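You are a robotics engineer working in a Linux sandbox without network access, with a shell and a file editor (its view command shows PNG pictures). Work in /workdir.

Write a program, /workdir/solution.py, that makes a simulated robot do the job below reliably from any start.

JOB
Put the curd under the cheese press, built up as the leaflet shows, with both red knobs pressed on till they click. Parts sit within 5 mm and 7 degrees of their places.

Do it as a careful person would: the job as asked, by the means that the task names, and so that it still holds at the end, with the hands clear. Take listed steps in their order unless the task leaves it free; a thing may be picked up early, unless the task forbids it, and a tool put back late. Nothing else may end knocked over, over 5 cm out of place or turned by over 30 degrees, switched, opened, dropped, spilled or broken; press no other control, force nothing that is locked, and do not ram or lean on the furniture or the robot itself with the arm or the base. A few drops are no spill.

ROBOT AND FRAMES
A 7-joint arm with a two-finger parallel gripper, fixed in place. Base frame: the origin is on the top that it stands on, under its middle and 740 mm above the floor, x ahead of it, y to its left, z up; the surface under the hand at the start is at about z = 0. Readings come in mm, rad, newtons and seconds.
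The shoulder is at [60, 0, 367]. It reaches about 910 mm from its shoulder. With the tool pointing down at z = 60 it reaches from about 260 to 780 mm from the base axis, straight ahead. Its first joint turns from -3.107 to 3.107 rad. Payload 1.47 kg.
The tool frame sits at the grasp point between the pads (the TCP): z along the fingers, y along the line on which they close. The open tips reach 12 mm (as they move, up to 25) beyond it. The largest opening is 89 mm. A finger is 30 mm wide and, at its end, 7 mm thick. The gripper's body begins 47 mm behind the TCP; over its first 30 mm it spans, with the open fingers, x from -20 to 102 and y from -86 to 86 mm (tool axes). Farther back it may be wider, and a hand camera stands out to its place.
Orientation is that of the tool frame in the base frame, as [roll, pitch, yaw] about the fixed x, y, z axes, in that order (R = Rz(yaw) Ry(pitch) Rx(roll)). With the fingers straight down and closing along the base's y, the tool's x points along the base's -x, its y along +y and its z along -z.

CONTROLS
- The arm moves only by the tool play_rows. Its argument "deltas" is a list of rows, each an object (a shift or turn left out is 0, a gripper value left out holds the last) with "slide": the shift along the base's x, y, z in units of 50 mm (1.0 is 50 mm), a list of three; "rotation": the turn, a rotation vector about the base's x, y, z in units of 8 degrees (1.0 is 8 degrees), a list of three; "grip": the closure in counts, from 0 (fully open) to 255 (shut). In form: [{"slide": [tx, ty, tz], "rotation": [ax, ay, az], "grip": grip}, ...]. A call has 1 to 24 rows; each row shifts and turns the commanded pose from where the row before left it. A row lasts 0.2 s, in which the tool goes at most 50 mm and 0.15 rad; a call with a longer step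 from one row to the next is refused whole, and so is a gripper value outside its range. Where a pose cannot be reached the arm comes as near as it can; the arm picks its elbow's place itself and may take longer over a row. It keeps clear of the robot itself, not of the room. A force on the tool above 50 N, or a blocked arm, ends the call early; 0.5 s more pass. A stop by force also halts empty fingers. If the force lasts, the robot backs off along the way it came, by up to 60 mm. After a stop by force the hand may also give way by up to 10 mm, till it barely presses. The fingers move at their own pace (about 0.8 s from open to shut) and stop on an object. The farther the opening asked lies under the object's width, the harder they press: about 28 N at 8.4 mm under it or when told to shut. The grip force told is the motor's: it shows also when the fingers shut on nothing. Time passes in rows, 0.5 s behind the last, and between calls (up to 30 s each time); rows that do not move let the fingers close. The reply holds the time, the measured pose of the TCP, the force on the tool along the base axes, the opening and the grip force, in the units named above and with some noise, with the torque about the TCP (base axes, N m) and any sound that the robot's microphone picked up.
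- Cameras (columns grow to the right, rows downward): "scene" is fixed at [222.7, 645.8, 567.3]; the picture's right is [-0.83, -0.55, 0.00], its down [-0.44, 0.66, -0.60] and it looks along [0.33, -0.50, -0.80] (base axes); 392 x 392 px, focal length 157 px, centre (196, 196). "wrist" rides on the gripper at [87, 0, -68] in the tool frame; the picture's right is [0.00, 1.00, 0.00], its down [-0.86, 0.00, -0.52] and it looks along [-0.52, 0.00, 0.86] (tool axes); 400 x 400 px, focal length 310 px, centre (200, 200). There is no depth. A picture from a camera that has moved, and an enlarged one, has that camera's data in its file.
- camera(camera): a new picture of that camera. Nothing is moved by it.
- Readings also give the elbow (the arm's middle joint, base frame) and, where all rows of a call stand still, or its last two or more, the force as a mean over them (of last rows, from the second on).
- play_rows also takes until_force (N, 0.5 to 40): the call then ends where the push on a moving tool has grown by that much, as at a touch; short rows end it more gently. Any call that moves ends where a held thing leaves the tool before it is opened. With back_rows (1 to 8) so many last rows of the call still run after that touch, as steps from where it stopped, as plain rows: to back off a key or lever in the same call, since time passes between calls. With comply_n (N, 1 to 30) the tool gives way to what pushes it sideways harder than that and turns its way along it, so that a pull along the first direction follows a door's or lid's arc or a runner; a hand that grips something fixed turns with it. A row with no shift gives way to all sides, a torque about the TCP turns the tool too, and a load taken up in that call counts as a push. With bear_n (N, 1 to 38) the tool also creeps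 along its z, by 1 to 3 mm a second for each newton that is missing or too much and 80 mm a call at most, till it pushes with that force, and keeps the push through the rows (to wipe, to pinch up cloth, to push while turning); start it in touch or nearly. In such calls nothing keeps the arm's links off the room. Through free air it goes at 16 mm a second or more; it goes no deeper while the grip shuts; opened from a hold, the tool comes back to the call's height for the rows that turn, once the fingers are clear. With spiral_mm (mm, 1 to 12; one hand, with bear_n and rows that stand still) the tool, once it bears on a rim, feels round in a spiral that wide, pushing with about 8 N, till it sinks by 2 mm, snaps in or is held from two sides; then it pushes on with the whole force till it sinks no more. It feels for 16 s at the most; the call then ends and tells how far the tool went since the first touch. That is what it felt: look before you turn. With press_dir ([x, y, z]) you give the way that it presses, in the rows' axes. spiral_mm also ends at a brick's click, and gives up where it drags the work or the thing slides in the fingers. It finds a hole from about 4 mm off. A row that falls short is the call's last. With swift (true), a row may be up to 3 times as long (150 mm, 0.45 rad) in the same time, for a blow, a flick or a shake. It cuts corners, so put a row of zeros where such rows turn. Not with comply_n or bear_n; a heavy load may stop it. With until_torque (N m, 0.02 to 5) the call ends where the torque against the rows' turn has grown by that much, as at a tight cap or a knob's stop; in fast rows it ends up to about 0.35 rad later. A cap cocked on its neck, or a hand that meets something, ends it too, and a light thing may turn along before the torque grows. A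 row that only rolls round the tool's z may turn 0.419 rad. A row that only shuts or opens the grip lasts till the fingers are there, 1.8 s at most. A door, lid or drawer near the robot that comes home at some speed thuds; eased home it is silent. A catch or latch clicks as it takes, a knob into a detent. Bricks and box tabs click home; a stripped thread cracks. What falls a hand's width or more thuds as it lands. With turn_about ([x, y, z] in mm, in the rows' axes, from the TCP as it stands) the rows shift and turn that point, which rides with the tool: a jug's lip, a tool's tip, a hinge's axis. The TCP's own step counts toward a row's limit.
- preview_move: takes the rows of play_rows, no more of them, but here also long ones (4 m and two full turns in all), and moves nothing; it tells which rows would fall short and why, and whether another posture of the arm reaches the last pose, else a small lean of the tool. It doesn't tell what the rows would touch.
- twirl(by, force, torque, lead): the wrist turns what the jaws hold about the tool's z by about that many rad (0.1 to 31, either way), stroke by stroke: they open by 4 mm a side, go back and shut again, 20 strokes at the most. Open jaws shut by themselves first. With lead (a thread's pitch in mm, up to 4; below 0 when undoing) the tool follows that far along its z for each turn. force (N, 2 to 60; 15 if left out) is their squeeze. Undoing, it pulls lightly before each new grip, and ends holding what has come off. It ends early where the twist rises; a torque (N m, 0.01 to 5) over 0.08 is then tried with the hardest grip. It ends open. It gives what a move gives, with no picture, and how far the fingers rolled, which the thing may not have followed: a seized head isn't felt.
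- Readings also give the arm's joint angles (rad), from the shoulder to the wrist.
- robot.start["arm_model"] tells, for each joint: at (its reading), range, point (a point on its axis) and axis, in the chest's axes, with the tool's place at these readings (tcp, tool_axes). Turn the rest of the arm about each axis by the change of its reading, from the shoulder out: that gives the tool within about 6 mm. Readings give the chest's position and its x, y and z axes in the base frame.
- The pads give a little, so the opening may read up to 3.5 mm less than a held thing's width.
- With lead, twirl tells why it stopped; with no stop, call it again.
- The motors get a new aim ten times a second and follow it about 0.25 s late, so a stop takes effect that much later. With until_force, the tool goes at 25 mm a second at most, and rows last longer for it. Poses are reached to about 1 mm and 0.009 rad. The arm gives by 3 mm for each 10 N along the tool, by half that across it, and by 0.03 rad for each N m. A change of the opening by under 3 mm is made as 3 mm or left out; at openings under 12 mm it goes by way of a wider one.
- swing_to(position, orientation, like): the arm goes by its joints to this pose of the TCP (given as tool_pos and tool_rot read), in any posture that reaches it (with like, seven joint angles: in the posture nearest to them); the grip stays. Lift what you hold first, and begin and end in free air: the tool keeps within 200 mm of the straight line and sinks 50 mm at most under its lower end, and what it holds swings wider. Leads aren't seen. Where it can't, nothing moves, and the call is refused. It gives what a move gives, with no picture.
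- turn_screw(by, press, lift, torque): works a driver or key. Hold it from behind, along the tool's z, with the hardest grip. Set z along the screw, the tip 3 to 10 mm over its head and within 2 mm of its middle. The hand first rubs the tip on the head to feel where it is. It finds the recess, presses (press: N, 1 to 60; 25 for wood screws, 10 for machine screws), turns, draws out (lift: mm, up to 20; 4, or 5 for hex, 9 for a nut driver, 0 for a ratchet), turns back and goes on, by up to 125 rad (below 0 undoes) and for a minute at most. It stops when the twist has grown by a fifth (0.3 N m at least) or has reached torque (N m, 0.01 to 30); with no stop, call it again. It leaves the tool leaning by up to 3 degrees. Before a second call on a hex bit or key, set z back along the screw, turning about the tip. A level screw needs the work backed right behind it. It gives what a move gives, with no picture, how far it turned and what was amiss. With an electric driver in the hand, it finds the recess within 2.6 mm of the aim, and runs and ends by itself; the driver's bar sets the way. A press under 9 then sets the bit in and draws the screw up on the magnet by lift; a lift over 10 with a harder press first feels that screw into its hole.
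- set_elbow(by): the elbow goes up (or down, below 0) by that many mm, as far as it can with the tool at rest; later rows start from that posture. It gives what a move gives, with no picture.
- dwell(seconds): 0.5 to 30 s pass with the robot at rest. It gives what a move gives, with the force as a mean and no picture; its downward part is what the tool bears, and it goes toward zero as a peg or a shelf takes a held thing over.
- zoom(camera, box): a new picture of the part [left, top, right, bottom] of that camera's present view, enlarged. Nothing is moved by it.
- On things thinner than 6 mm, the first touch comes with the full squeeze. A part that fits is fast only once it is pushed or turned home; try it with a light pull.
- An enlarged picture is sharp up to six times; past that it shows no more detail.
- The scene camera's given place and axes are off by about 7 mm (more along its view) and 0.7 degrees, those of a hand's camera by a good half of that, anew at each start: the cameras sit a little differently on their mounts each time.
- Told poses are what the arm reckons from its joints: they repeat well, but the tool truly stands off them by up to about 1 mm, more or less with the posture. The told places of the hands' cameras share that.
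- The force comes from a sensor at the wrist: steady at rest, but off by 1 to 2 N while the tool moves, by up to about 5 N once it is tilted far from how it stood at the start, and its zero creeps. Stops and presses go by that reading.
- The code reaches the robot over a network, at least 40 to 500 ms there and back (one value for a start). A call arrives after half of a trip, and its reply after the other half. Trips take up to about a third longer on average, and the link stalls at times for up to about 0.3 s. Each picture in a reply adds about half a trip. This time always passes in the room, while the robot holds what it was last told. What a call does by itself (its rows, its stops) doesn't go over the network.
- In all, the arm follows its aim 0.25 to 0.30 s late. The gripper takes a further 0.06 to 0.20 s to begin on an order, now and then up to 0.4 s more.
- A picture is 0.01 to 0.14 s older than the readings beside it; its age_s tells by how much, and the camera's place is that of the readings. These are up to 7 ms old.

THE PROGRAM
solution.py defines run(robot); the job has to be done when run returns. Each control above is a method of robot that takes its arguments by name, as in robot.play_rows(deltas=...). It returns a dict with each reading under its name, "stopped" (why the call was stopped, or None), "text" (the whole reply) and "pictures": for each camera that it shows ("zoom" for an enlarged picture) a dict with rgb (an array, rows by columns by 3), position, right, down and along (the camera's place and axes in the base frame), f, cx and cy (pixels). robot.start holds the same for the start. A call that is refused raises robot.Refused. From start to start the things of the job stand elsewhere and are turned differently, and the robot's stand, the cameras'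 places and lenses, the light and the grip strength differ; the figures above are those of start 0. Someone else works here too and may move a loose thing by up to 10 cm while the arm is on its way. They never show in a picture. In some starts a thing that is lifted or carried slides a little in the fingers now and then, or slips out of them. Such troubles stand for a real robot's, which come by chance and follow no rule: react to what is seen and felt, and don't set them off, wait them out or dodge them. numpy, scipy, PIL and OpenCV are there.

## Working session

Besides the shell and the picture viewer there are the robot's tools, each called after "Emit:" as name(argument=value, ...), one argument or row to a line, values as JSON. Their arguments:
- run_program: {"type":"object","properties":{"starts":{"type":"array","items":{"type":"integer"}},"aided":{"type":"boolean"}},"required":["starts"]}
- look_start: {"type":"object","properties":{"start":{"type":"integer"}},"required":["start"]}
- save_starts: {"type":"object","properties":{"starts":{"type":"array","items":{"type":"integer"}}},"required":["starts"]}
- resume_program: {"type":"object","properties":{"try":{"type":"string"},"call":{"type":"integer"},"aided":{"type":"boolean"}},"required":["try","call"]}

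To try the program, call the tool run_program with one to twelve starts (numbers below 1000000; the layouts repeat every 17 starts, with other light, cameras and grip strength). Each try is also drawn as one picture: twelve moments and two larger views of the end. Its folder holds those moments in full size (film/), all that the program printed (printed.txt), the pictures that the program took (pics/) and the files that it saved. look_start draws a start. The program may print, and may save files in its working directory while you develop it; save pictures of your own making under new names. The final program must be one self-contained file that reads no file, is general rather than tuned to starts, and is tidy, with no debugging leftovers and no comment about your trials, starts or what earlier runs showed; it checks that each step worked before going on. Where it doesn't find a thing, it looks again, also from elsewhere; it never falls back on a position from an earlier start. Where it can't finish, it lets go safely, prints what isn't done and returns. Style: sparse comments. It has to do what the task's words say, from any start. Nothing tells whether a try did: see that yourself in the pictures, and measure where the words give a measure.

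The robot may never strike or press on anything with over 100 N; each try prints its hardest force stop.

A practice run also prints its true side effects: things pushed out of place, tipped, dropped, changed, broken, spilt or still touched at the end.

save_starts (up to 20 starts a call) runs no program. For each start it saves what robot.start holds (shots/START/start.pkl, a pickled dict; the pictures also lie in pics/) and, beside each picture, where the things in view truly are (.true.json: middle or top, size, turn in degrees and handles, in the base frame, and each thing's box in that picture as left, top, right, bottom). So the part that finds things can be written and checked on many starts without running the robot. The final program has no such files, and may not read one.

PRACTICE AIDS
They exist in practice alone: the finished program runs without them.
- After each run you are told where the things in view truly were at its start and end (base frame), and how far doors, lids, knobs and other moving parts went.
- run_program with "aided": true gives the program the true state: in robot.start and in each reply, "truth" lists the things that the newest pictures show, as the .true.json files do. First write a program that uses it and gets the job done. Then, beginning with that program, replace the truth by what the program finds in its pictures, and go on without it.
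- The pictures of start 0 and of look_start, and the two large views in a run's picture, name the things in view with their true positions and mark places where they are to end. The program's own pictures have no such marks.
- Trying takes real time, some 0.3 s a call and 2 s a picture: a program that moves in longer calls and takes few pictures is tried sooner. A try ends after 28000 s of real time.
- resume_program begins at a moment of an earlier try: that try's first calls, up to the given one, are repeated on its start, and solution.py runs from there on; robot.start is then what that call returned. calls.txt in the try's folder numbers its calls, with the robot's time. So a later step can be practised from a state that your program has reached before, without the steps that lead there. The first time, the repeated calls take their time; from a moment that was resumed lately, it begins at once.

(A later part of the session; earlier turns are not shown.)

View /workdir/m.png

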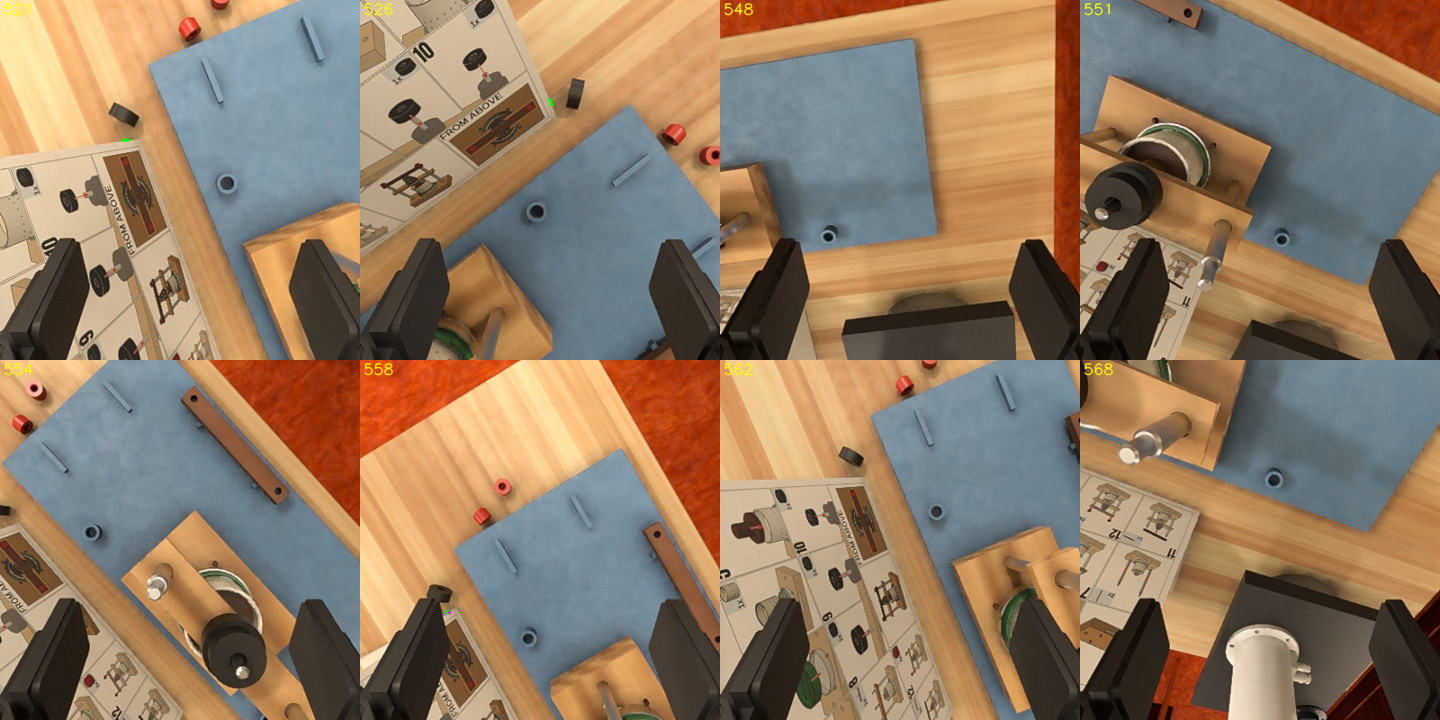

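```bash
cd /workdir/dev; wc -l *.py | tail -50; cat a_geo.py b_kit.py
```

```text
    22 t_col.py
    15 t_conf.py
     8 t_dark.py
    19 t_dims.py
     9 t_dish.py
    71 t_fake.py
    21 t_find.py
    13 t_h.py
     8 t_h2.py
    17 t_h3.py
     8 t_h4.py
    22 t_held.py
    26 t_held2.py
    13 t_k2.py
    15 t_knob.py
    16 t_leaf.py
     7 t_light.py
    16 t_marg.py
    28 t_miss.py
    26 t_plan.py
    33 t_plan2.py
    27 t_prof.py
    34 t_prof2.py
    19 t_rod.py
    10 t_rod2.py
    19 t_rod3.py
    13 t_rod4.py
    44 t_rod5.py
    13 t_rod6.py
    19 t_rod7.py
     7 t_rodtint.py
     9 t_room.py
    15 t_route.py
    22 t_rt.py
    12 t_rt2.py
     9 t_sk.py
    24 t_sv.py
    21 t_why.py
     3 t_x.py
    22 truth.py
    18 truthworld.py
    22 viz.py
    95 z_dev.py
    15 z_drop.py
    12 z_press.py
    28 z_probe.py
    23 z_probe2.py
    35 z_rod.py
     9 z_trace.py
  7119 total
"""Builds the cheese press as its leaflet shows. Lengths are in mm, angles in rad, forces in N."""
import itertools
from collections import namedtuple

import cv2
import numpy as np
from scipy.spatial.transform import Rotation

UP = np.array([0.0, 0.0, 1.0])
EYE = np.eye(3)
SHOULDER = np.array([60.0, 0.0, 367.0])


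class Trouble(Exception):
    """A step did not work out."""


# ---------------------------------------------------------------- geometry

def vec(*values):
    return np.array(values, float)


def unit(v):
    return v / np.maximum(np.linalg.norm(v, axis=-1, keepdims=True), 1e-9)


def wrap(angle):
    return (angle + np.pi) % (2 * np.pi) - np.pi


def turn(rotvec):
    return Rotation.from_rotvec(rotvec).as_matrix()


def turn_between(start, end):
    return Rotation.from_matrix(end @ start.T).as_rotvec()


def spin(angle):
    return turn(np.multiply.outer(angle, UP))


def leaning_to(axis):
    """The shortest rotation that takes the vertical to this axis."""
    hinge = np.cross(UP, axis)
    sine = np.linalg.norm(hinge)
    return turn((hinge / sine if sine > 1e-9 else EYE[0]) * np.arctan2(sine, axis[2]))


def hand_turn(yaw, pitch=0.0):
    """Fingers down with the camera towards yaw; a positive pitch raises the camera's side."""
    return spin(yaw) @ turn(np.multiply.outer(pitch, -EYE[1])) @ np.diag([1.0, -1.0, -1.0])


def circle(r, z, count=10):
    angles = np.arange(count) * 2 * np.pi / count
    return np.c_[r * np.cos(angles), r * np.sin(angles), np.full(count, z)]


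def bearing(point):
    return np.arctan2(point[..., 1] - SHOULDER[1], point[..., 0] - SHOULDER[0])


def radius(point):
    return np.hypot(point[..., 0] - SHOULDER[0], point[..., 1] - SHOULDER[1])


class Pose:
    def __init__(self, p=(0, 0, 0), R=EYE):
        self.p, self.R = np.array(p, float), np.array(R, float)

    def __matmul__(self, other):
        return Pose(self.at(other.p), self.R @ other.R)

    def at(self, local):
        return np.asarray(local, float) @ self.R.T + self.p

    def local(self, point):
        return (point - self.p) @ self.R

    def inverse(self):
        return Pose(-self.p @ self.R, self.R.T)

    def shifted(self, by):
        return Pose(self.p + by, self.R)

    def raised(self, by):
        return self.shifted(UP * by)

    @property
    def axis(self):
        return self.R[:, 2]

    @property
    def tilt(self):
        return np.arccos(np.clip(self.R[2, 2], -1, 1))

    @property
    def yaw(self):
        return np.arctan2(self.R[1, 0], self.R[0, 0])


class Box:
    def __init__(self, low, high, R=EYE):
        self.R = R
        self.middle, self.half = (vec(*low) + high) / 2, (vec(*high) - low) / 2

    def distance(self, points):
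        q = np.abs(points @ self.R - self.middle) - self.half
        return np.linalg.norm(np.maximum(q, 0), axis=-1) + np.minimum(q.max(-1), 0)

    def blocks(self, starts, rays):
        o, d = starts @ self.R - self.middle, rays @ self.R + 1e-9
        a, b = (-self.half + 0.2 - o) / d, (self.half - 0.2 - o) / d
        return np.minimum(np.maximum(a, b).min(1), 1) > np.maximum(np.minimum(a, b).max(1), 0)

    def skin(self, step=14):
        axes = [np.linspace(-h, h, int(2 * h / step) + 2) for h in self.half]
        grid = np.array(list(itertools.product(*axes)))
        return (grid[(np.abs(grid) > self.half - 0.01).sum(1) >= 2] + self.middle) @ self.R.T

    def edges(self):
        corners = np.array(list(itertools.product((-1, 1), repeat=3)))
        return [tuple(self.R @ (self.middle + self.half * c) for c in (a, b))
                for a, b in itertools.combinations(corners, 2) if (a != b).sum() == 1]


class Tube:
    def __init__(self, outer, z0, z1, inner=0.0, x=0.0, y=0.0):
        self.outer, self.inner = outer, inner
        self.middle, self.half = vec(x, y, (z0 + z1) / 2), (z1 - z0) / 2

    def distance(self, points):
        o = points - self.middle
        r = np.hypot(o[..., 0], o[..., 1])
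        across = np.maximum(r - self.outer, self.inner - r) if self.inner else r - self.outer
        along = np.abs(o[..., 2]) - self.half
        return np.hypot(np.maximum(across, 0), np.maximum(along, 0)) + np.minimum(np.maximum(across, along), 0)

    def blocks(self, starts, rays):
        o, d = starts - self.middle, rays + 1e-9
        t0, t1 = (-self.half + 0.2 - o[:, 2]) / d[:, 2], (self.half - 0.2 - o[:, 2]) / d[:, 2]
        a, b, c = (d[:, :2] ** 2).sum(1), (o[:, :2] * d[:, :2]).sum(1), (o[:, :2] ** 2).sum(1)

        def chord(r):
            root = np.sqrt(np.maximum(b * b - a * (c - r * r), 0))
            return (-b - root) / a, (-b + root) / a

        near, far = chord(self.outer - 0.2)
        near, far = np.maximum(np.maximum(np.minimum(t0, t1), 0), near), np.minimum(np.minimum(np.maximum(t0, t1), 1), far)
        if not self.inner:
            return far > near
        enters, leaves = chord(self.inner + 0.2)
        return (far > near) & ((near < enters) | (far > leaves))

    def skin(self, step=14):
        a = np.linspace(0, 2 * np.pi, int(2 * np.pi * self.outer / step) + 5)[1:]
        levels = np.linspace(-self.half, self.half, int(self.half / step) + 2)
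        return np.array([(self.outer * np.cos(t), self.outer * np.sin(t), z) for t in a for z in levels]) + self.middle


class Shape:
    """Solids for clearance and hiding; rings (r, z, x, y), walls (r, z0, z1, x, y) and lines that show as edges.

    The tint (log red and log blue against green, and their tolerances) is expected at the spots.
    Its edge points in one picture count as no more measurements than the trust."""

    def __init__(self, solids, rings=(), walls=(), lines=(), round_=True, step=4.0, tint=None, spots=None, trust=30):
        self.solids, self.round, self.step, self.tint, self.spots = solids, round_, step, tint, spots
        self.trust = trust
        self.walls = [tuple(w) + (0, 0) * (len(w) == 3) for w in walls]
        self.skin = np.vstack([s.skin() for s in solids])
        self.height = self.skin[:, 2].max()
        self.width = np.hypot(self.skin[:, 0], self.skin[:, 1]).max()
        self.middle = UP * self.height / 2
        self.reach = np.linalg.norm(self.skin - self.middle, axis=1).max()
        self.ends = self.skin[np.r_[self.skin.argmin(0), self.skin.argmax(0)]]
        points, tangents = [], []
        for ring in rings:
            r, z, x, y = tuple(ring) + (0, 0) * (len(ring) == 2)
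            a = np.linspace(0, 2 * np.pi, max(20, int(2 * np.pi * r / step)), endpoint=False)
            points.append(np.c_[x + r * np.cos(a), y + r * np.sin(a), z + 0 * a])
            tangents.append(np.c_[-np.sin(a), np.cos(a), 0 * a])
        for a, b in lines:
            a, b = vec(*a), vec(*b)
            count = max(2, int(np.linalg.norm(b - a) / step))
            points.append(a + np.outer((np.arange(count) + 0.5) / count, b - a))
            tangents.append(np.tile(unit(b - a), (count, 1)))
        self.points, self.tangents = np.vstack(points), np.vstack(tangents)

    def outline(self, eye):
        """Edge points and their directions for an eye at this place in the shape's frame."""
        points, tangents = [self.points], [self.tangents]
        for r, z0, z1, x, y in self.walls:
            gap = np.hypot(eye[0] - x, eye[1] - y)
            if gap > r + 1:
                count = max(2, int((z1 - z0) / self.step))
                z = z0 + (np.arange(count) + 0.5) / count * (z1 - z0)
                for side in (-1, 1):
                    a = np.arctan2(eye[1] - y, eye[0] - x) + side * np.arccos(r / gap)
                    points.append(np.c_[x + r * np.cos(a) + 0 * z, y + r * np.sin(a) + 0 * z, z])
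                    tangents.append(np.tile(UP, (count, 1)))
        return np.vstack(points), np.vstack(tangents)


class Thing:
    def __init__(self, name, shape, pose=None):
        self.name, self.shape, self.pose = name, shape, pose

    @property
    def middle(self):
        return self.pose.at(self.shape.middle)

    def moved_to(self, pose):
        return Thing(self.name, self.shape, pose)

    def distance(self, points):
        local = self.pose.local(points)
        return np.min([s.distance(local) for s in self.shape.solids], axis=0)

    def hides(self, points, eye):
        local = self.pose.local(points)
        rays = self.pose.local(eye) - local
        return np.any([s.blocks(local, rays) for s in self.shape.solids], axis=0)


# ---------------------------------------------------------------- the kit

BOARD_TOP, BASE_HEIGHT, ROD_SPAN = 14.0, 45.0, 95.0
GREY, BROWN, WOOD = (0.09, -0.14, 0.11, 0.13), (0.32, -0.28, 0.18, 0.19), (0.25, -0.41, 0.18, 0.18)


def weight_shape(r, height):
    rings = [(r, 0), (r, height), (7.25, 0), (5.75, 1.5), (5.75, height - 1.5), (7.25, height)]
    return Shape([Tube(r, 0, height, 7.25), Tube(8, 1.5, height - 1.5, 5.75)], rings, [(r, 0, height)], step=3,
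                 tint=GREY, spots=circle(r / 2 + 4, height - 1))


def bar_shape(length, width, height, hole, tint, solids=(), rings=(), walls=()):
    slab = Box((-length / 2, -width / 2, 0), (length / 2, width / 2, height))
    holes = [(hole, z, x, 0) for x in (-ROD_SPAN, ROD_SPAN) for z in (0, height)]
    spots = np.array([(x, y * width, height - 1) for x in (-70, -45, -20, 20, 45, 70) for y in (-0.25, 0.25)])
    return Shape([slab, *solids], holes + list(rings), walls, slab.edges(), round_=False, tint=tint, spots=spots)


def rack_shape():
    slats = [Box((-half, y - 2.5, 0), (half, y + 2.5, 14)) for y, half in ((-30, 35), (0, 47), (30, 35))]
    lines = [(a, b) for s in slats for a, b in s.edges() if a[2] == b[2] > 0 and a[1] == b[1]]
    return Shape([Tube(51.5, 0, 24.5, 47), Tube(51.5, 24, 26, 48.5), *slats],
                 [(51.5, 0), (51.5, 26), (48.5, 26), (47, 24.5), (47, 0)], [(51.5, 0, 26)], lines, round_=False,
                 tint=(-0.3, -0.38, 0.25, 0.25), spots=circle(49.3, 24, 14))


def board_shape():
    slab = Box((-390, -220, 0), (390, 100, BOARD_TOP))
    return Shape([slab], lines=[(a, b) for a, b in slab.edges() if a[2] == b[2] > 0], round_=False, step=12)


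def holders_shape():
    sockets = [Tube(13, 0, 34, 9, x, 65) for x in (-205, 205)]
    rests = [Box((x - 5, -212, 0), (x + 5, -168, 30)) for x in (90, 210)]
    rests += [Box((303, y - 5, 0), (367, y + 5, 30)) for y in (-100, 20)]
    return Shape(sockets + rests, [(13, 34, x, 65) for x in (-205, 205)], round_=False)


def leaflet_shape():
    sheet = Box((-210, -3.5, 5), (210, 3.5, 302), turn(vec(-0.524, 0, 0)))
    spots = np.array([(x, -4, z) for x in np.linspace(-195, 195, 8) for z in (20, 100, 180)]) @ sheet.R.T
    return Shape([sheet, Box((-170, 85, 0), (170, 195, 130)), Box((-210, 0, 0), (210, 195, 4))],
                 lines=[(a, b) for a, b in sheet.edges() if (a @ sheet.R)[1] < 0 and (b @ sheet.R)[1] < 0],
                 round_=False, step=10, tint=(0.08, -0.16, 0.12, 0.14), spots=spots)


def stand_shape():
    plate = Box((-145, -130, 76), (142, 225, 102))
    return Shape([plate, Tube(115, 0, 80), Tube(66, 100, 367, 0, 60, 0), Tube(45, 100, 1000, 0, -105, 175)],
                 lines=plate.edges(), round_=False, step=50)


PEGS = [(x, y) for x in (-43.5, 43.5) for y in (-43.5, 43.5)]
BOARD, HOLDERS, LEAFLET, RACK, STAND = board_shape(), holders_shape(), leaflet_shape(), rack_shape(), stand_shape()
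BASE = bar_shape(240, 150, BASE_HEIGHT, 8.5, WOOD, [Tube(4, 45, 55, 0, x, y) for x, y in PEGS],
                 [(r, z, x, y) for x, y in PEGS for r, z in ((4, 45), (2, 55))])
DISH = Shape([Tube(55.6, 1, 19, 53.4), Tube(55, 18, 20, 54), Tube(54, 0, 4)],
             [(55, 1), (55.6, 19.3), (53.3, 19.6)], [(55.8, 3, 19)], tint=GREY, spots=circle(38, 4), trust=6)
HOOP = Shape([Tube(45, 0, 73.5, 40.75), Tube(45, 73, 75, 42.25), Tube(45, 0, 45)],
             [(45, 0), (45, 75), (42.25, 75), (40.75, 73.5), (40.75, 45)], [(45, 0, 75)],
             tint=(0.08, -0.22, 0.12, 0.22), spots=circle(30, 50))
FOLLOWER = Shape([Tube(39.5, 0, 12), Tube(18, 12, 58), Tube(17, 57, 59)],
                 [(39.5, 1), (39.5, 12), (18, 12), (18, 58), (17, 59)], [(39.5, 1, 12), (18, 12, 58)],
                 tint=BROWN, spots=np.vstack([circle(31, 11), circle(10, 57, 4)]))
ROD = Shape([Tube(8, 0, 230), Tube(5, 230, 255.5), Tube(3.5, 255, 257)],
            [(8, 1.5), (8, 230), (6.5, 231.5), (5, 255.5), (3.5, 257)], [(8, 2, 230), (5, 232, 255)], step=3)
ROD_TIP = Shape(ROD.solids, [(6.5, 231.5), (5, 255.5)], [(5, 232, 255)], step=2)
PRESS_BAR = bar_shape(236, 48, 16, 8.75, WOOD, [Tube(5, 16, 74.5), Tube(3, 74, 76)], [(5, 74.5), (3, 76)], [(5, 16, 74)])
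TIE_BAR = bar_shape(220, 28, 14, 5.6, BROWN)
LARGE, MEDIUM, SMALL = weight_shape(29, 22), weight_shape(24, 18), weight_shape(19, 16)
KNOB = Shape([Tube(13, 0, 16), Tube(11, 15, 18), Tube(9, 17, 20)], [(13, 0), (13, 16), (9, 20), (7, 0)],
             [(13, 0, 16)], step=2, tint=(0.9, -0.22, 0.5, 0.25), spots=circle(8, 10, 6))
```

```bash
cd /workdir/dev; cat e_find.py
```

```text
# ---------------------------------------------------------------- finding things

PALE = (LEAFLET, DISH, HOOP, PRESS_BAR, BASE)


def tinted(shape, view, points):
    """Whether these points have the shape's colour; a pale thing may also be overexposed."""
    red, blue, green = view.tints(points)
    washed_out = (red + green > 5.58) & (red < shape.tint[0] + shape.tint[2]) & (shape in PALE)
    return (washed_out | (np.abs(red - shape.tint[0]) < shape.tint[2])
            & (np.abs(blue - shape.tint[1]) < shape.tint[3]))


def gleam(line, views, others):
    """For each point of a line: in how many views it is on a streak of bright bare metal, and in how many it is seen."""
    hits, seen = 0, 0
    for view in views:
        across = unit(np.cross(line[-1] - line[0], line - view.camera.p))
        red, blue, green = view.tints(line + np.multiply.outer(np.arange(-10, 11, 2), across))
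        shine, shown = blue + green, view.shows(line, others)
        streak = shine[3:8].max(0) - np.maximum(shine[:3].min(0), shine[8:].min(0)) > 0.15
        hits, seen = hits + (shown & streak & (np.abs(red[5] - 0.03) < 0.11) & (np.abs(blue[5] + 0.1) < 0.15)), seen + shown
    return hits, seen


def has_fallen(thing):
    return thing.shape is ROD and thing.pose.tilt > 0.5


def likeness(thing, views, others):
    """How well the pictures bear out the thing's edges and colour, from 0 to 1."""
    score = match(thing, views, others)
    if has_fallen(thing):
        hits, seen = gleam(thing.pose.at(np.outer(np.arange(4, 230, 6), UP)), views, others)
        return (score + hits.sum() / (seen.sum() + 1)) / 2
    if thing.shape.tint:
        spots = thing.pose.at(thing.shape.spots)
        hits = np.concatenate([tinted(thing.shape, v, spots)[v.shows(spots, others)] for v in views])
        score *= min(1.0, 1.5 * (hits.sum() + 0.5) / (len(hits) + 1))
    return score


def attitudes(shape, board, tumbled):
    """The rotations in which a part may rest, each with whether it needs an edge to lean on."""
    def all_round(lean, end):
        return [spin(yaw) @ turn(lean * EYE[0]) for yaw in np.arange(0, end, min(0.4, 6 / shape.reach))]

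    flat = [EYE] if shape.round else all_round(0, np.pi)
    if tumbled:
        flat += [R @ turn(np.pi * EYE[0]) for R in flat]
        flat += all_round({FOLLOWER: 1.98, PRESS_BAR: 1.85}.get(shape, np.pi / 2), 2 * np.pi)
    if shape is KNOB:
        flat += all_round(np.pi - 0.8, 2 * np.pi) + all_round(0.65, 2 * np.pi)
    result = [(R, False) for R in flat]
    if shape.width < 60 and shape is not ROD:
        most = np.arcsin(min(0.8, BOARD_TOP / shape.width))
        leans = [0.6 * most, most] if most > 0.4 else [0.85 * most]
        for lean, side in itertools.product(leans, range(8)):
            hinge = board.pose.R @ spin(side * np.pi / 4)[:, 0]
            result += [(turn(lean * hinge) @ R, True) for R in ([EYE] if shape.round else all_round(0, np.pi)[::2])]
    return result


def support(points, board, base):
    """The height of the table, the board or the base under these points."""
    height = np.zeros(points.shape[:-1])
    for thing in (board, base):
        slab = thing.shape.solids[0]
        over = (np.abs(thing.pose.local(points) - slab.middle) < slab.half)[..., :2].all(-1)
        height[over] = thing.pose.p[2] + 2 * slab.half[2]
    return height


def resting(shape, places, views, board, base, tumbled):
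    """For each attitude, where the part's origin is when it rests with its middle over one of the places."""
    if shape.tint:
        spots = (places + UP * support(places, board, base)[:, None])[:, None] + shape.spots[::2]
        places = places[sum((tinted(shape, view, spots) & view.shows(spots)).sum(1) for view in views) > 1]
    under = support(places, board, base)
    beside = np.max([support(places + step, board, base) for step in circle(shape.width, 0, 8)], axis=0) > under
    for R, leaning in attitudes(shape, board, tumbled):
        keep = beside if leaning else slice(None)
        origins = places[keep] - R @ shape.middle
        origins[:, 2] = under[keep] - (shape.skin @ R[2]).min()
        yield R, origins


def straight_edges(view):
    """The rays to both ends of each long straight edge in the picture."""
    found = cv2.createLineSegmentDetector().detect(np.uint8(95 * np.maximum(view.colour[..., 2] - 3, 0)))[0]
    ends = np.reshape([] if found is None else found, (-1, 2, 2))
    ends = ends[np.linalg.norm(ends[:, 0] - ends[:, 1], axis=1) > 40]
    return np.dstack([(ends - view.centre) / view.f, np.ones((len(ends), 2))]) @ view.camera.R.T


def lines_in_space(views):
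    """The ends of the straight edges over the table that two of the views have in common."""
    edges = {view: straight_edges(view) for view in views}
    for a, b in itertools.combinations(views, 2):
        for rays, other in itertools.product(edges[a], edges[b]):
            normal = np.cross(*other)
            ends = a.camera.p + rays * ((b.camera.p - a.camera.p) @ normal / (rays @ normal + 1e-9))[:, None]
            if 50 < np.linalg.norm(ends[1] - ends[0]) < 265 and -5 < ends[:, 2].min() < 150:
                first, last = b.project(b.camera.p + 100 * other)[0]
                low, high = np.sort((b.project(ends)[0] - first) @ (last - first) / np.sum((last - first) ** 2))
                if min(high, 1) - max(low, 0) > 0.5 * min(1, high - low):
                    yield ends


def fallen_rods(views, others):
    """Rotations and origins for a rod along each of the lines that gleam most."""
    found, span = [], np.ones(int(ROD.height / 4))
    for start, end in lines_in_space(views):
        line = start + np.outer(np.arange(-220, 270, 4), unit(end - start))
        hits, seen = gleam(line, views, others)
        scores = np.convolve(2 * hits - seen - 3 * (line[:, 2] < -5), span, 'valid')
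        found.append((scores.max(), line[scores.argmax() + len(span) // 2], unit(end - start)))
    offsets = np.array(list(itertools.product((-4, 0, 4), (-4, 0, 4), range(-15, 16, 3)))) - ROD.middle
    for score, middle, axis in sorted(found, key=lambda row: -row[0])[:6]:
        for R in (leaning_to(axis), leaning_to(-axis)) * int(score > 20):
            yield R, middle + offsets @ R.T


def has_room(thing, others):
    skin = thing.pose.at(thing.shape.skin)
    return all((other.distance(skin) < -3).mean() < 0.1 and other.distance(thing.middle) > 0 for other in others)


def guesses(thing, views, others, options, count, alike, coloured=True):
    """The poses among the options, pairs of a rotation and origins, whose outlines stand out most."""
    shape, found, fields = thing.shape, [], {}
    for R, origins in options:
        if coloured and shape.tint and len(origins):
            spots = origins[:, None] + shape.spots[::2] @ R.T
            seen = [view.shows(spots) for view in views]
            hits = sum((tinted(shape, view, spots) & mask).sum(1) for view, mask in zip(views, seen))
            origins = origins[hits > 0.4 * np.sum(seen, axis=(0, 2)) + 1]
        if not len(origins):
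            continue
        total, weight = np.zeros(len(origins)), np.zeros(len(origins))
        for view in views:
            rows = np.flatnonzero(view.shows(origins[:, None] + shape.ends @ R.T).any(1))
            if len(rows):
                eye = (view.camera.p - origins[rows].mean(0)) @ R
                points, tangents = shape.outline(eye)
                chosen = np.flatnonzero(~thing.moved_to(Pose()).hides(points, eye))
                chosen = chosen[np.linspace(0, len(chosen) - 1, 56).astype(int)]
                outline = origins[rows, None] + points[chosen] @ R.T
                uv, n, depth = view.normals(outline, tangents[chosen] @ R.T)
                if view not in fields:
                    fields[view] = view.edge_field(min(8, max(1.0, 2 * view.f / np.median(depth))))
                field, seen = view.sample(fields[view], uv), view.shows(outline)
                agreement = field[..., 0] * (n[..., 0] ** 2 - n[..., 1] ** 2) + 2 * field[..., 1] * n[..., 0] * n[..., 1]
                total[rows] += (agreement * seen).sum(1)
                weight[rows] += seen.sum(1)
        scores = total / (weight + 30)
        for _ in range(4):
            best = scores.argmax()
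            if scores[best] > 0.05:
                found.append((scores[best], thing.moved_to(Pose(origins[best], R))))
            scores[np.linalg.norm(origins - origins[best], axis=1) < 25] = 0
    kept = []
    for _, guess in sorted(found, key=lambda pair: -pair[0]):
        if has_room(guess, others) and sum(np.linalg.norm(guess.middle - k.middle) < 25 for k in kept) < alike:
            kept.append(guess)
        if len(kept) == count:
            break
    return kept


def freedom(thing):
    return LEVEL if abs(thing.pose.axis[2]) > 0.999 else PERCHED if has_fallen(thing) else LEANING


def search(thing, views, others, options, count=12, alike=4):
    """The best fit among the options, with its likeness."""
    best = 0.0, None
    for guess in guesses(thing, views, others, options, count, alike):
        near = [view for view in views if view.shows(guess.pose.at(thing.shape.skin)).mean() > 0.15]
        if near:
            loose = freedom(guess)
            guess = fit(guess, near, others, 3, loose, rounds=8)
            score = likeness(guess, near, others) * (0.93 if loose is LEANING else 1)
            best = max(best, (score, guess), key=lambda pair: pair[0])
    return best


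def grid(frame, low, high, step=4.0):
    x, y = np.meshgrid(np.arange(low[0], high[0], step), np.arange(low[1], high[1], step))
    return frame.at(np.c_[x.ravel(), y.ravel(), 0 * x.ravel()]) * [1, 1, 0]


def find_fallen(rod, views, others):
    """A fallen rod near this pose. It takes views from two sides to tell its height and which end is its tip."""
    if np.linalg.norm(views[0].camera.p - views[-1].camera.p) < 50:
        return fit(rod, views, others, 3, (3, 3, 0.3, 0.003, 0.003, 0.03))
    moves = [Pose(UP * (z + slide), R) for z, R in ((0, EYE), (231.5, hand_turn(0))) for slide in range(-24, 25, 6)]
    for _ in range(2):
        rivals = [fit(rod.moved_to(rod.pose @ move), views, others, spread, PERCHED) for move in moves for spread in (1.5, 4)]
        rod = max(rivals, key=lambda t: match(t, views, others) + match(Thing('tip', ROD_TIP, t.pose), views, others) / 2)
    return rod


def find_standing(rod, views, others):
    """A rod whose foot is in this place: upright, unless a lean fits the pictures clearly better."""
    leans = [leaning_to(unit(UP * ROD.height + offset)) for offset in grid(Pose(), (-24, -24), (25, 25), 8)]
    rivals = [fit(rod.moved_to(Pose(rod.pose.p, R)), views, others, 3, ROOTED, pivot=UP * 10) for R in leans]
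    best = max(rivals, key=lambda t: match(t, views, others))
    return best if match(best, views, others) > max(LIKELY, match(rod, views, others)) + 0.08 else rod


def find_held(part, pinch, tool, views, others, sag=5.0):
    """The held part near where it was taken or, if that is clearly better, slid in the fingers; with its match."""
    hinge, pivot = tool.R[:, 1], part.pose.at(pinch)
    level = unit(np.cross(hinge, UP))
    axes = np.c_[level, hinge, np.cross(level, hinge)]
    swing = 0.012 if part.shape is ROD and pinch[2] > 200 else 0.08

    def settle(guess, spread):
        found = fit(guess, views, others, spread, (1.6, 0.6, sag, 0.03, swing, 0.06), axes, pivot=pinch)
        away = np.linalg.norm((found.pose.at(pinch) - pivot) @ axes * [1, 1, 1.5 / sag])
        away += 2 / swing * np.linalg.norm(turn_between(part.pose.R, found.pose.R))
        return match(found, views, others) - 0.012 * away, found

    best = settle(part, 2.5)
    if best[0] < 0.62:
        places = pivot + np.array(list(itertools.product(range(-6, 7, 2), [0], np.arange(-5, 3) * 0.4 * sag))) @ axes.T
        yaws = [0] if part.shape.round else np.arange(-0.2, 0.21, 0.04)
        turns = [turn(pitch * hinge) @ turn(yaw * axes[:, 2]) @ part.pose.R
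                 for pitch in np.arange(-8, 9) * swing / 2 for yaw in yaws]
        for guess in guesses(part, views, [], [(R, places - R @ pinch) for R in turns], 10, 10, False):
            score, found = settle(guess, 1.5)
            best = max(best, (score - 0.03, found), key=lambda pair: pair[0])
    return best
```

```bash
cd /workdir/dev; cat h_job.py | head -330
```

```text
# ---------------------------------------------------------------- building the press

class Builder(Bench):
    def __init__(self, robot):
        super().__init__(robot)
        self.done, self.grasp, self.dropped, self.shunned = 0, None, None, []

    def place_of(self, n):
        """Where a part is to go, going by the parts that guide it as they were last seen."""
        place = self.ideal(n)
        tops = [g.pose.at(UP * g.shape.height) for g in self.guides(n) if n <= self.done and g is not self.base]
        if tops:
            offset = (np.mean(tops, axis=0) - place.p) * [1, 1, 0]
            slack = 1.0 if STEPS[n].shape in (RACK, HOOP) else 0.4
            place.p += unit(offset) * max(0.0, np.linalg.norm(offset) - slack)
        if len(tops) == 2:
            place.R = spin(np.arctan2(tops[1][1] - tops[0][1], tops[1][0] - tops[0][0]))
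        return place

    def guides(self, n):
        step, rods = STEPS[n], [p for p in self.parts if p.shape is ROD]
        if step.shape in (DISH, ROD):
            return [self.base]
        if step.shape in (PRESS_BAR, TIE_BAR):
            return rods
        if step.shape is KNOB:
            return [rods[step.x > 0]]
        return [p for p in self.parts if p.shape is PRESS_BAR] if step.shape in WEIGHTS else [self.parts[n - 1]]

    def things_at(self, turn_of, but):
        """The things as they will stand when it is this part's turn."""
        built = [p.moved_to(self.place_of(n)) for n, p in enumerate(self.parts[:turn_of]) if n >= self.done]
        return self.things(but, *self.parts[self.done:turn_of]) + built

    def plan(self, n, fitting, hand=None, daring=0.0):
        """A grasp that takes the part to its place or else to a better spot; and which of the two it is."""
        part, step = self.parts[n], STEPS[n]
        picks = Picks(part, self.things(part), hand, self.shunned, daring)

        def direct(options):
            return options.towards(lookalikes(part.shape, self.place_of(n)), step.guided + 25, step.pitches)

        grasp = fitting and direct(picks)
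        if grasp:
            return grasp, True
        spots = free_spots(part.shape, self.board, self.things(part) + self.things_at(n, part))
        spots = [spot for spot in spots if np.hypot(*(spot - part.middle)[:2]) > 30]
        if part.shape is ROD:
            grasp = set_down(picks, spots, np.pi / 2, lambda goal: direct(Picks(part.moved_to(goal), picks.things)))
        else:
            grasp = part in self.moved and better_place(part, picks, spots, True) or better_place(part, picks, spots, False)
        if grasp:
            return grasp, False
        if daring < 3:
            return self.plan(n, fitting, hand, daring + 1)
        part.pose = None
        raise Trouble('there is no way to take it')

    def approach(self, n, fitting):
        """Brings the open hand over the part and measures it from there, until the plan stays the same."""
        part = self.parts[n]
        if part.shape is KNOB and self.face(part.middle, 170, pitch=0.3, but=part) and not self.confirm(part):
            self.seek(part)
        grasp, direct = self.plan(n, fitting)
        for _ in range(5):
            self.arm.grip(grasp.opening)
            self.go(grasp.hover)
            seen = self.confirm(part)
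            if not seen:
                self.seek(part)
            before, (grasp, direct) = grasp, self.plan(n, fitting, grasp.tool.R)
            if (seen and np.linalg.norm(grasp.hover.p - before.hover.p) < 10 and grasp.opening == before.opening
                    and np.linalg.norm(turn_between(grasp.tool.R, before.tool.R)) < 0.14):
                return grasp, direct
        raise Trouble('it could not be measured well')

    def pick(self, n, fitting):
        """Takes a part up; tells whether this grasp can take it to its place."""
        arm, (grasp, direct) = self.arm, self.approach(n, fitting)
        self.grasp, along = grasp, grasp.tool.axis
        near = grasp.tool.shifted(-along * 45)
        self.check(arm.follow(straight(arm.aim, near)) or arm.steer(np.zeros(3), near.p, 0.7))
        if arm.feel(along, [(37, 5), (8, 2.7)], 5) and (grasp.tool.p - arm.pose.p) @ along > 3:
            arm.shift(-along * 50)
            raise Trouble('the fingers met something')
        arm.grip(0)
        if abs(arm.width - grasp.hold.width) > 4.5 or arm.width < 0.8:
            arm.grip(grasp.opening)
            arm.shift(-along * HOVER)
            raise Trouble('the fingers missed it')
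        self.held, self.in_hand, self.droop = self.parts[n], arm.pose.inverse() @ grasp.start, 0.0
        self.in_hand.p[1] -= self.in_hand.at(grasp.hold.contact)[1]
        arm.opening = grasp.hold.width
        self.check(arm.shift(UP * self.way_out(n, grasp.start), 0.4))
        return direct

    def way_out(self, n, pose):
        """How far a part in this pose has to rise to come free."""
        offset = pose.p - self.ideal(n).p
        return max(LIFT, STEPS[n].guided + 20 - offset[2]) if np.hypot(*offset[:2]) < 40 else LIFT

    def carry(self, pose):
        self.go(pose @ self.in_hand.inverse())

    def measure_held(self, guides=(), sag=5.0):
        """Measures how the part sits in the fingers and, in the same picture, the parts that are to guide it."""
        part, tool = self.held, self.arm.pose
        part.pose = tool @ self.in_hand
        views = self.close_ups(part, 0)
        score, found = find_held(part, self.grasp.hold.contact, tool, views, self.things(), sag)
        if score < LIKELY - 0.04:
            self.droop = min(45.0, part.shape.reach)
            return False
        part.pose, self.in_hand = found.pose, tool.inverse() @ found.pose
        for guide in guides:
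            seen = fit(guide, views, self.things(guide) + [part], 1.2, (0.4, 0.4, 0.2, 0.0005, 0.0005, 0.001))
            if match(seen, views, self.things(guide) + [part]) > LIKELY:
                guide.pose = seen.pose
        return True

    def let_go(self):
        arm, part = self.arm, self.held
        part.pose = arm.pose @ self.in_hand
        arm.grip(self.grasp.opening)
        self.held = None
        self.check(arm.shift(-arm.aim.axis * HOVER, 0.6))

    def set_aside(self, goal):
        part, arm, height = self.held, self.arm, LIFT + self.droop
        self.carry(goal.raised(height))
        self.measure_held()
        self.check(arm.follow(straight(arm.aim, goal.raised(height - 4) @ self.in_hand.inverse(), 0.5)))
        arm.feel(-UP, [(height - 12, 4), (16, 1.5)], 6 if self.droop else 3)
        self.check_held()
        self.let_go()
        if goal.tilt < 0.5 and support(part.middle[None], self.board, self.base)[0] == BOARD_TOP > goal.p[2] - 9:
            part.pose = Pose(part.middle * [1, 1, 0] + UP * BOARD_TOP, spin(part.pose.yaw))

    def holding(self):
        return self.held is not None and self.arm.width > max(0.8, self.grasp.hold.width - 9)

    def check_held(self):
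        if not self.holding():
            raise Trouble('it slipped out of the fingers')

    def insert(self, n):
        """Lowers the held part into its place."""
        step, arm, middle = STEPS[n], self.arm, STEPS[n].shape.middle
        facing = Pose(R=self.place_of(n).R.T @ self.grasp.goal.R)
        facing.p = middle - facing.at(middle)

        def over(height):
            return (self.place_of(n) @ facing).raised(height)

        def gap():
            return (arm.pose @ self.in_hand).at(middle)[2] - over(0).at(middle)[2]

        def line_up(height, sag):
            """Measures the part, then brings it this high over its guide; tells how far that took the hand."""
            self.check_held()
            if not self.measure_held(self.guides(n), sag):
                raise Trouble('it is not seen in the fingers')
            seated, start = over(0) @ self.in_hand.inverse(), arm.aim
            spheres = hand_spheres(self.grasp.hold.width)
            if clearance(*stack([seated.raised(2), seated.raised(step.guided + height)]), spheres, self.things()).min() < -1.5:
                raise Trouble('it sits badly in the fingers')
            self.check(arm.follow(straight(start, seated.raised(step.guided + height), 0.5)))
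            return np.linalg.norm((arm.aim.p - start.p)[:2]) + 60 * np.linalg.norm(turn_between(start.R, arm.aim.R))

        self.carry(over(step.guided + 25))
        sag, push = 5.0, 4 if step.shape is FOLLOWER else 8
        for attempt in range(4):
            line_up(6, sag)
            if line_up(4, min(sag, 2)) > 3:
                line_up(4, min(sag, 2))
            self.check(arm.steer(self.in_hand.p, over(step.guided + 4).p))
            arm.feel(-UP, [(10, 2), (step.guided - 11, 5), (22, 1.25)], push)
            self.check_held()
            if not -2 < gap() < step.guided + 1.5:
                misjudged = np.clip(gap(), 0, step.guided) - gap()
                self.in_hand, sag = self.in_hand.shifted(misjudged * UP @ arm.pose.R), 1.0
            elif gap() > step.guided - 4 and attempt:
                arm.feel_round()
            if 4 <= gap() <= step.guided - 4:
                arm.feel(-UP, [(gap() + 4, 2)], push + 4, comply_n=1.5)
            if gap() < 4:
                return
            self.check(arm.shift(UP * (step.guided + 15 - gap()), 0.4))
        raise Trouble('it does not go in')

    def misplacement(self, n):
        """How far a part is from where it belongs, going by the last look; sitting askew adds to it."""
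        part, goal = self.parts[n], self.ideal(n)
        askew = min(part.pose.tilt, np.pi - part.pose.tilt) if part.shape in TWO_WAYS_UP else part.pose.tilt
        if not part.shape.round:
            askew = max(askew, abs(wrap(2 * (part.pose.yaw - goal.yaw))) / 2)
        return np.linalg.norm(part.middle - goal.at(part.shape.middle)) + 100 * max(0.0, askew - 0.07)

    def check_place(self, n):
        """Looks at a part that has been put in; tells its misplacement."""
        part = self.parts[n]
        views, others = self.close_ups(part), self.things(part)
        if part.shape is ROD:
            found = fit(part.moved_to(self.ideal(n)), views, others, 3, ROOTED, pivot=UP * 10)
        else:
            found = fit(part, views, others, 3, (10, 10, 1.5, 0.05, 0.05, 0.1))
        if match(found, views, others) > LIKELY:
            part.pose = found.pose
        else:
            self.seek(part)
        return self.misplacement(n)

    def come_over(self, point, opening):
        """Brings the hand down to 5 mm over this point, with the fingers straight down."""
        arm = self.arm
        poses = [Pose(point + UP * 35, hand_turn(bearing(point) + yaw)) for yaw in np.arange(-2.4, 2.5, 0.1)]
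        gaps = np.minimum(clearance(*stack(poses), hand_spheres(opening), self.things()), 15)
        arm.grip(opening)
        self.go(poses[np.argmin([np.linalg.norm(pose.R - arm.aim.R) for pose in poses] - gaps)])
        self.check(arm.feel(-UP, [(30, 5)], 8) or arm.steer(np.zeros(3), point + UP * 5))

    def press(self, n, clicks):
        """Presses a knob down with the fingertips till the clicks pass this count, and keeps its rod upright."""
        arm = self.arm
        self.come_over(self.parts[n].middle + UP * (KNOB.height / 2 + tip_reach(0)), 0)
        way, unloaded = [arm.aim], arm.force[2]
        while len(way) < 40:
            push = arm.force[2] - unloaded
            if push > (6 if arm.clicks > clicks else 42):
                break
            aside = np.clip(self.ideal(n).p - arm.pose.p, -1.5, 1.5) * [1, 1, 0] * (push > 2)
            way.append(arm.aim.shifted(aside - UP * min(2.0, (45 - push) / 3.5)))
            if arm.follow(way[-1:]):
                break
        self.check(arm.follow(way[::-1] + straight(way[0], way[0].raised(55))))
        arm.grip(40)

    def leans(self, n):
        """Looks at a standing rod from two sides; tells whether it leans."""
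        rod, upright = self.parts[n], self.ideal(n)
        views = sum((self.close_ups(rod) for yaw in (-0.9, 0.9) if self.face(upright.at(UP * 200), 240, yaw, 0.0, rod)), [])
        rod.pose = find_standing(rod.moved_to(upright), views, self.things(rod)).pose
        return rod.pose.tilt > 0.01

    def right_rods(self):
        """Pulls leaning rods upright by their tops, in turn, since righting one may push the other over."""
        arm, rods, upright = self.arm, [n for n in range(self.done) if STEPS[n].shape is ROD], set()
        for n in rods * 5:
            if n in upright or not self.leans(n):
                upright.add(n)
                continue
            self.come_over(self.parts[n].pose.at(UP * ROD.height) + UP * (tip_reach(0) - 13), 44)
            arm.grip(0)
            arm.shift((self.ideal(n).p - arm.pose.p) * [1, 1, 0], 0.1)
            arm.grip(44)
            self.parts[n].pose, upright = self.ideal(n), set()
            self.check(arm.shift(UP * 50))

    def fit_part(self, n):
        part, arm = self.parts[n], self.arm
        if part.pose is None:
            self.seek(part)
        offset, clicks = self.misplacement(n), arm.clicks
        if offset > (15 if part.shape is KNOB else 2) or part is self.dropped:
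            self.dropped = None
            for _ in range(5):
                if self.pick(n, True):
                    break
                self.set_aside(self.grasp.goal)
                self.moved.add(part)
            else:
                raise Trouble('it could not be turned upright')
            clicks = arm.clicks
            self.insert(n)
            self.let_go()
            offset = self.check_place(n)
        if part.shape is KNOB:
            for _ in range(3):
                if offset < 15 and (arm.clicks == clicks or offset > 3):
                    self.press(n, clicks)
                    offset = self.check_place(n)
            if arm.clicks == clicks and offset > 2:
                raise Trouble('it did not click')
        if offset > (2.5 if part.shape is DISH else 4.5):
            raise Trouble('it does not sit in its place')

    def fetch_early(self):
        """Sets down nearer the parts that the growing press would put out of easy reach."""
        now = self.done
        for n, part in enumerate(self.parts):
            if n > now and part.pose is not None and part not in self.moved and part.shape is not ROD:
                late = Picks(part, self.things_at(n, part)).ease()
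                if late > 11:
                    costs = [Picks(part, self.things_at(k, part)).ease() for k in range(now, min(8, n))]
                    if costs[0] + 5 < late and costs[0] < min(costs) + 1:
                        self.pick(n, False)
                        self.set_aside(self.grasp.goal)
                        self.moved.add(part)

    def recover(self):
        """After a failed step: puts back what is still held, or looks for what was dropped."""
        part, arm = self.held, self.arm
        if part is None:
            return
        part.pose = arm.pose @ self.in_hand
        if self.holding():
            self.check(arm.shift(UP * (self.way_out(self.parts.index(part), part.pose) - LIFT + 5 + self.droop), 0.4))
            self.set_aside(self.grasp.start)
        else:
            self.held, self.dropped = None, part
            self.seek(part)

    def inspect(self):
        """Looks at the rods once more and takes the hand away."""
        self.right_rods()
        self.face(self.base.pose.at(UP * 310), 300, pitch=0.3)

    def build(self):
        self.survey()
        while self.done < len(STEPS):
            try:
                self.recover()
                if self.shunned:
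                    self.right_rods()
                if 4 <= self.done < 8 and len(self.shunned) < 3:
                    self.fetch_early()
                self.fit_part(self.done)
                self.done, self.shunned = self.done + 1, []
            except (Trouble, self.robot.Refused):
                self.shunned.append(self.grasp and self.grasp.hold)
```

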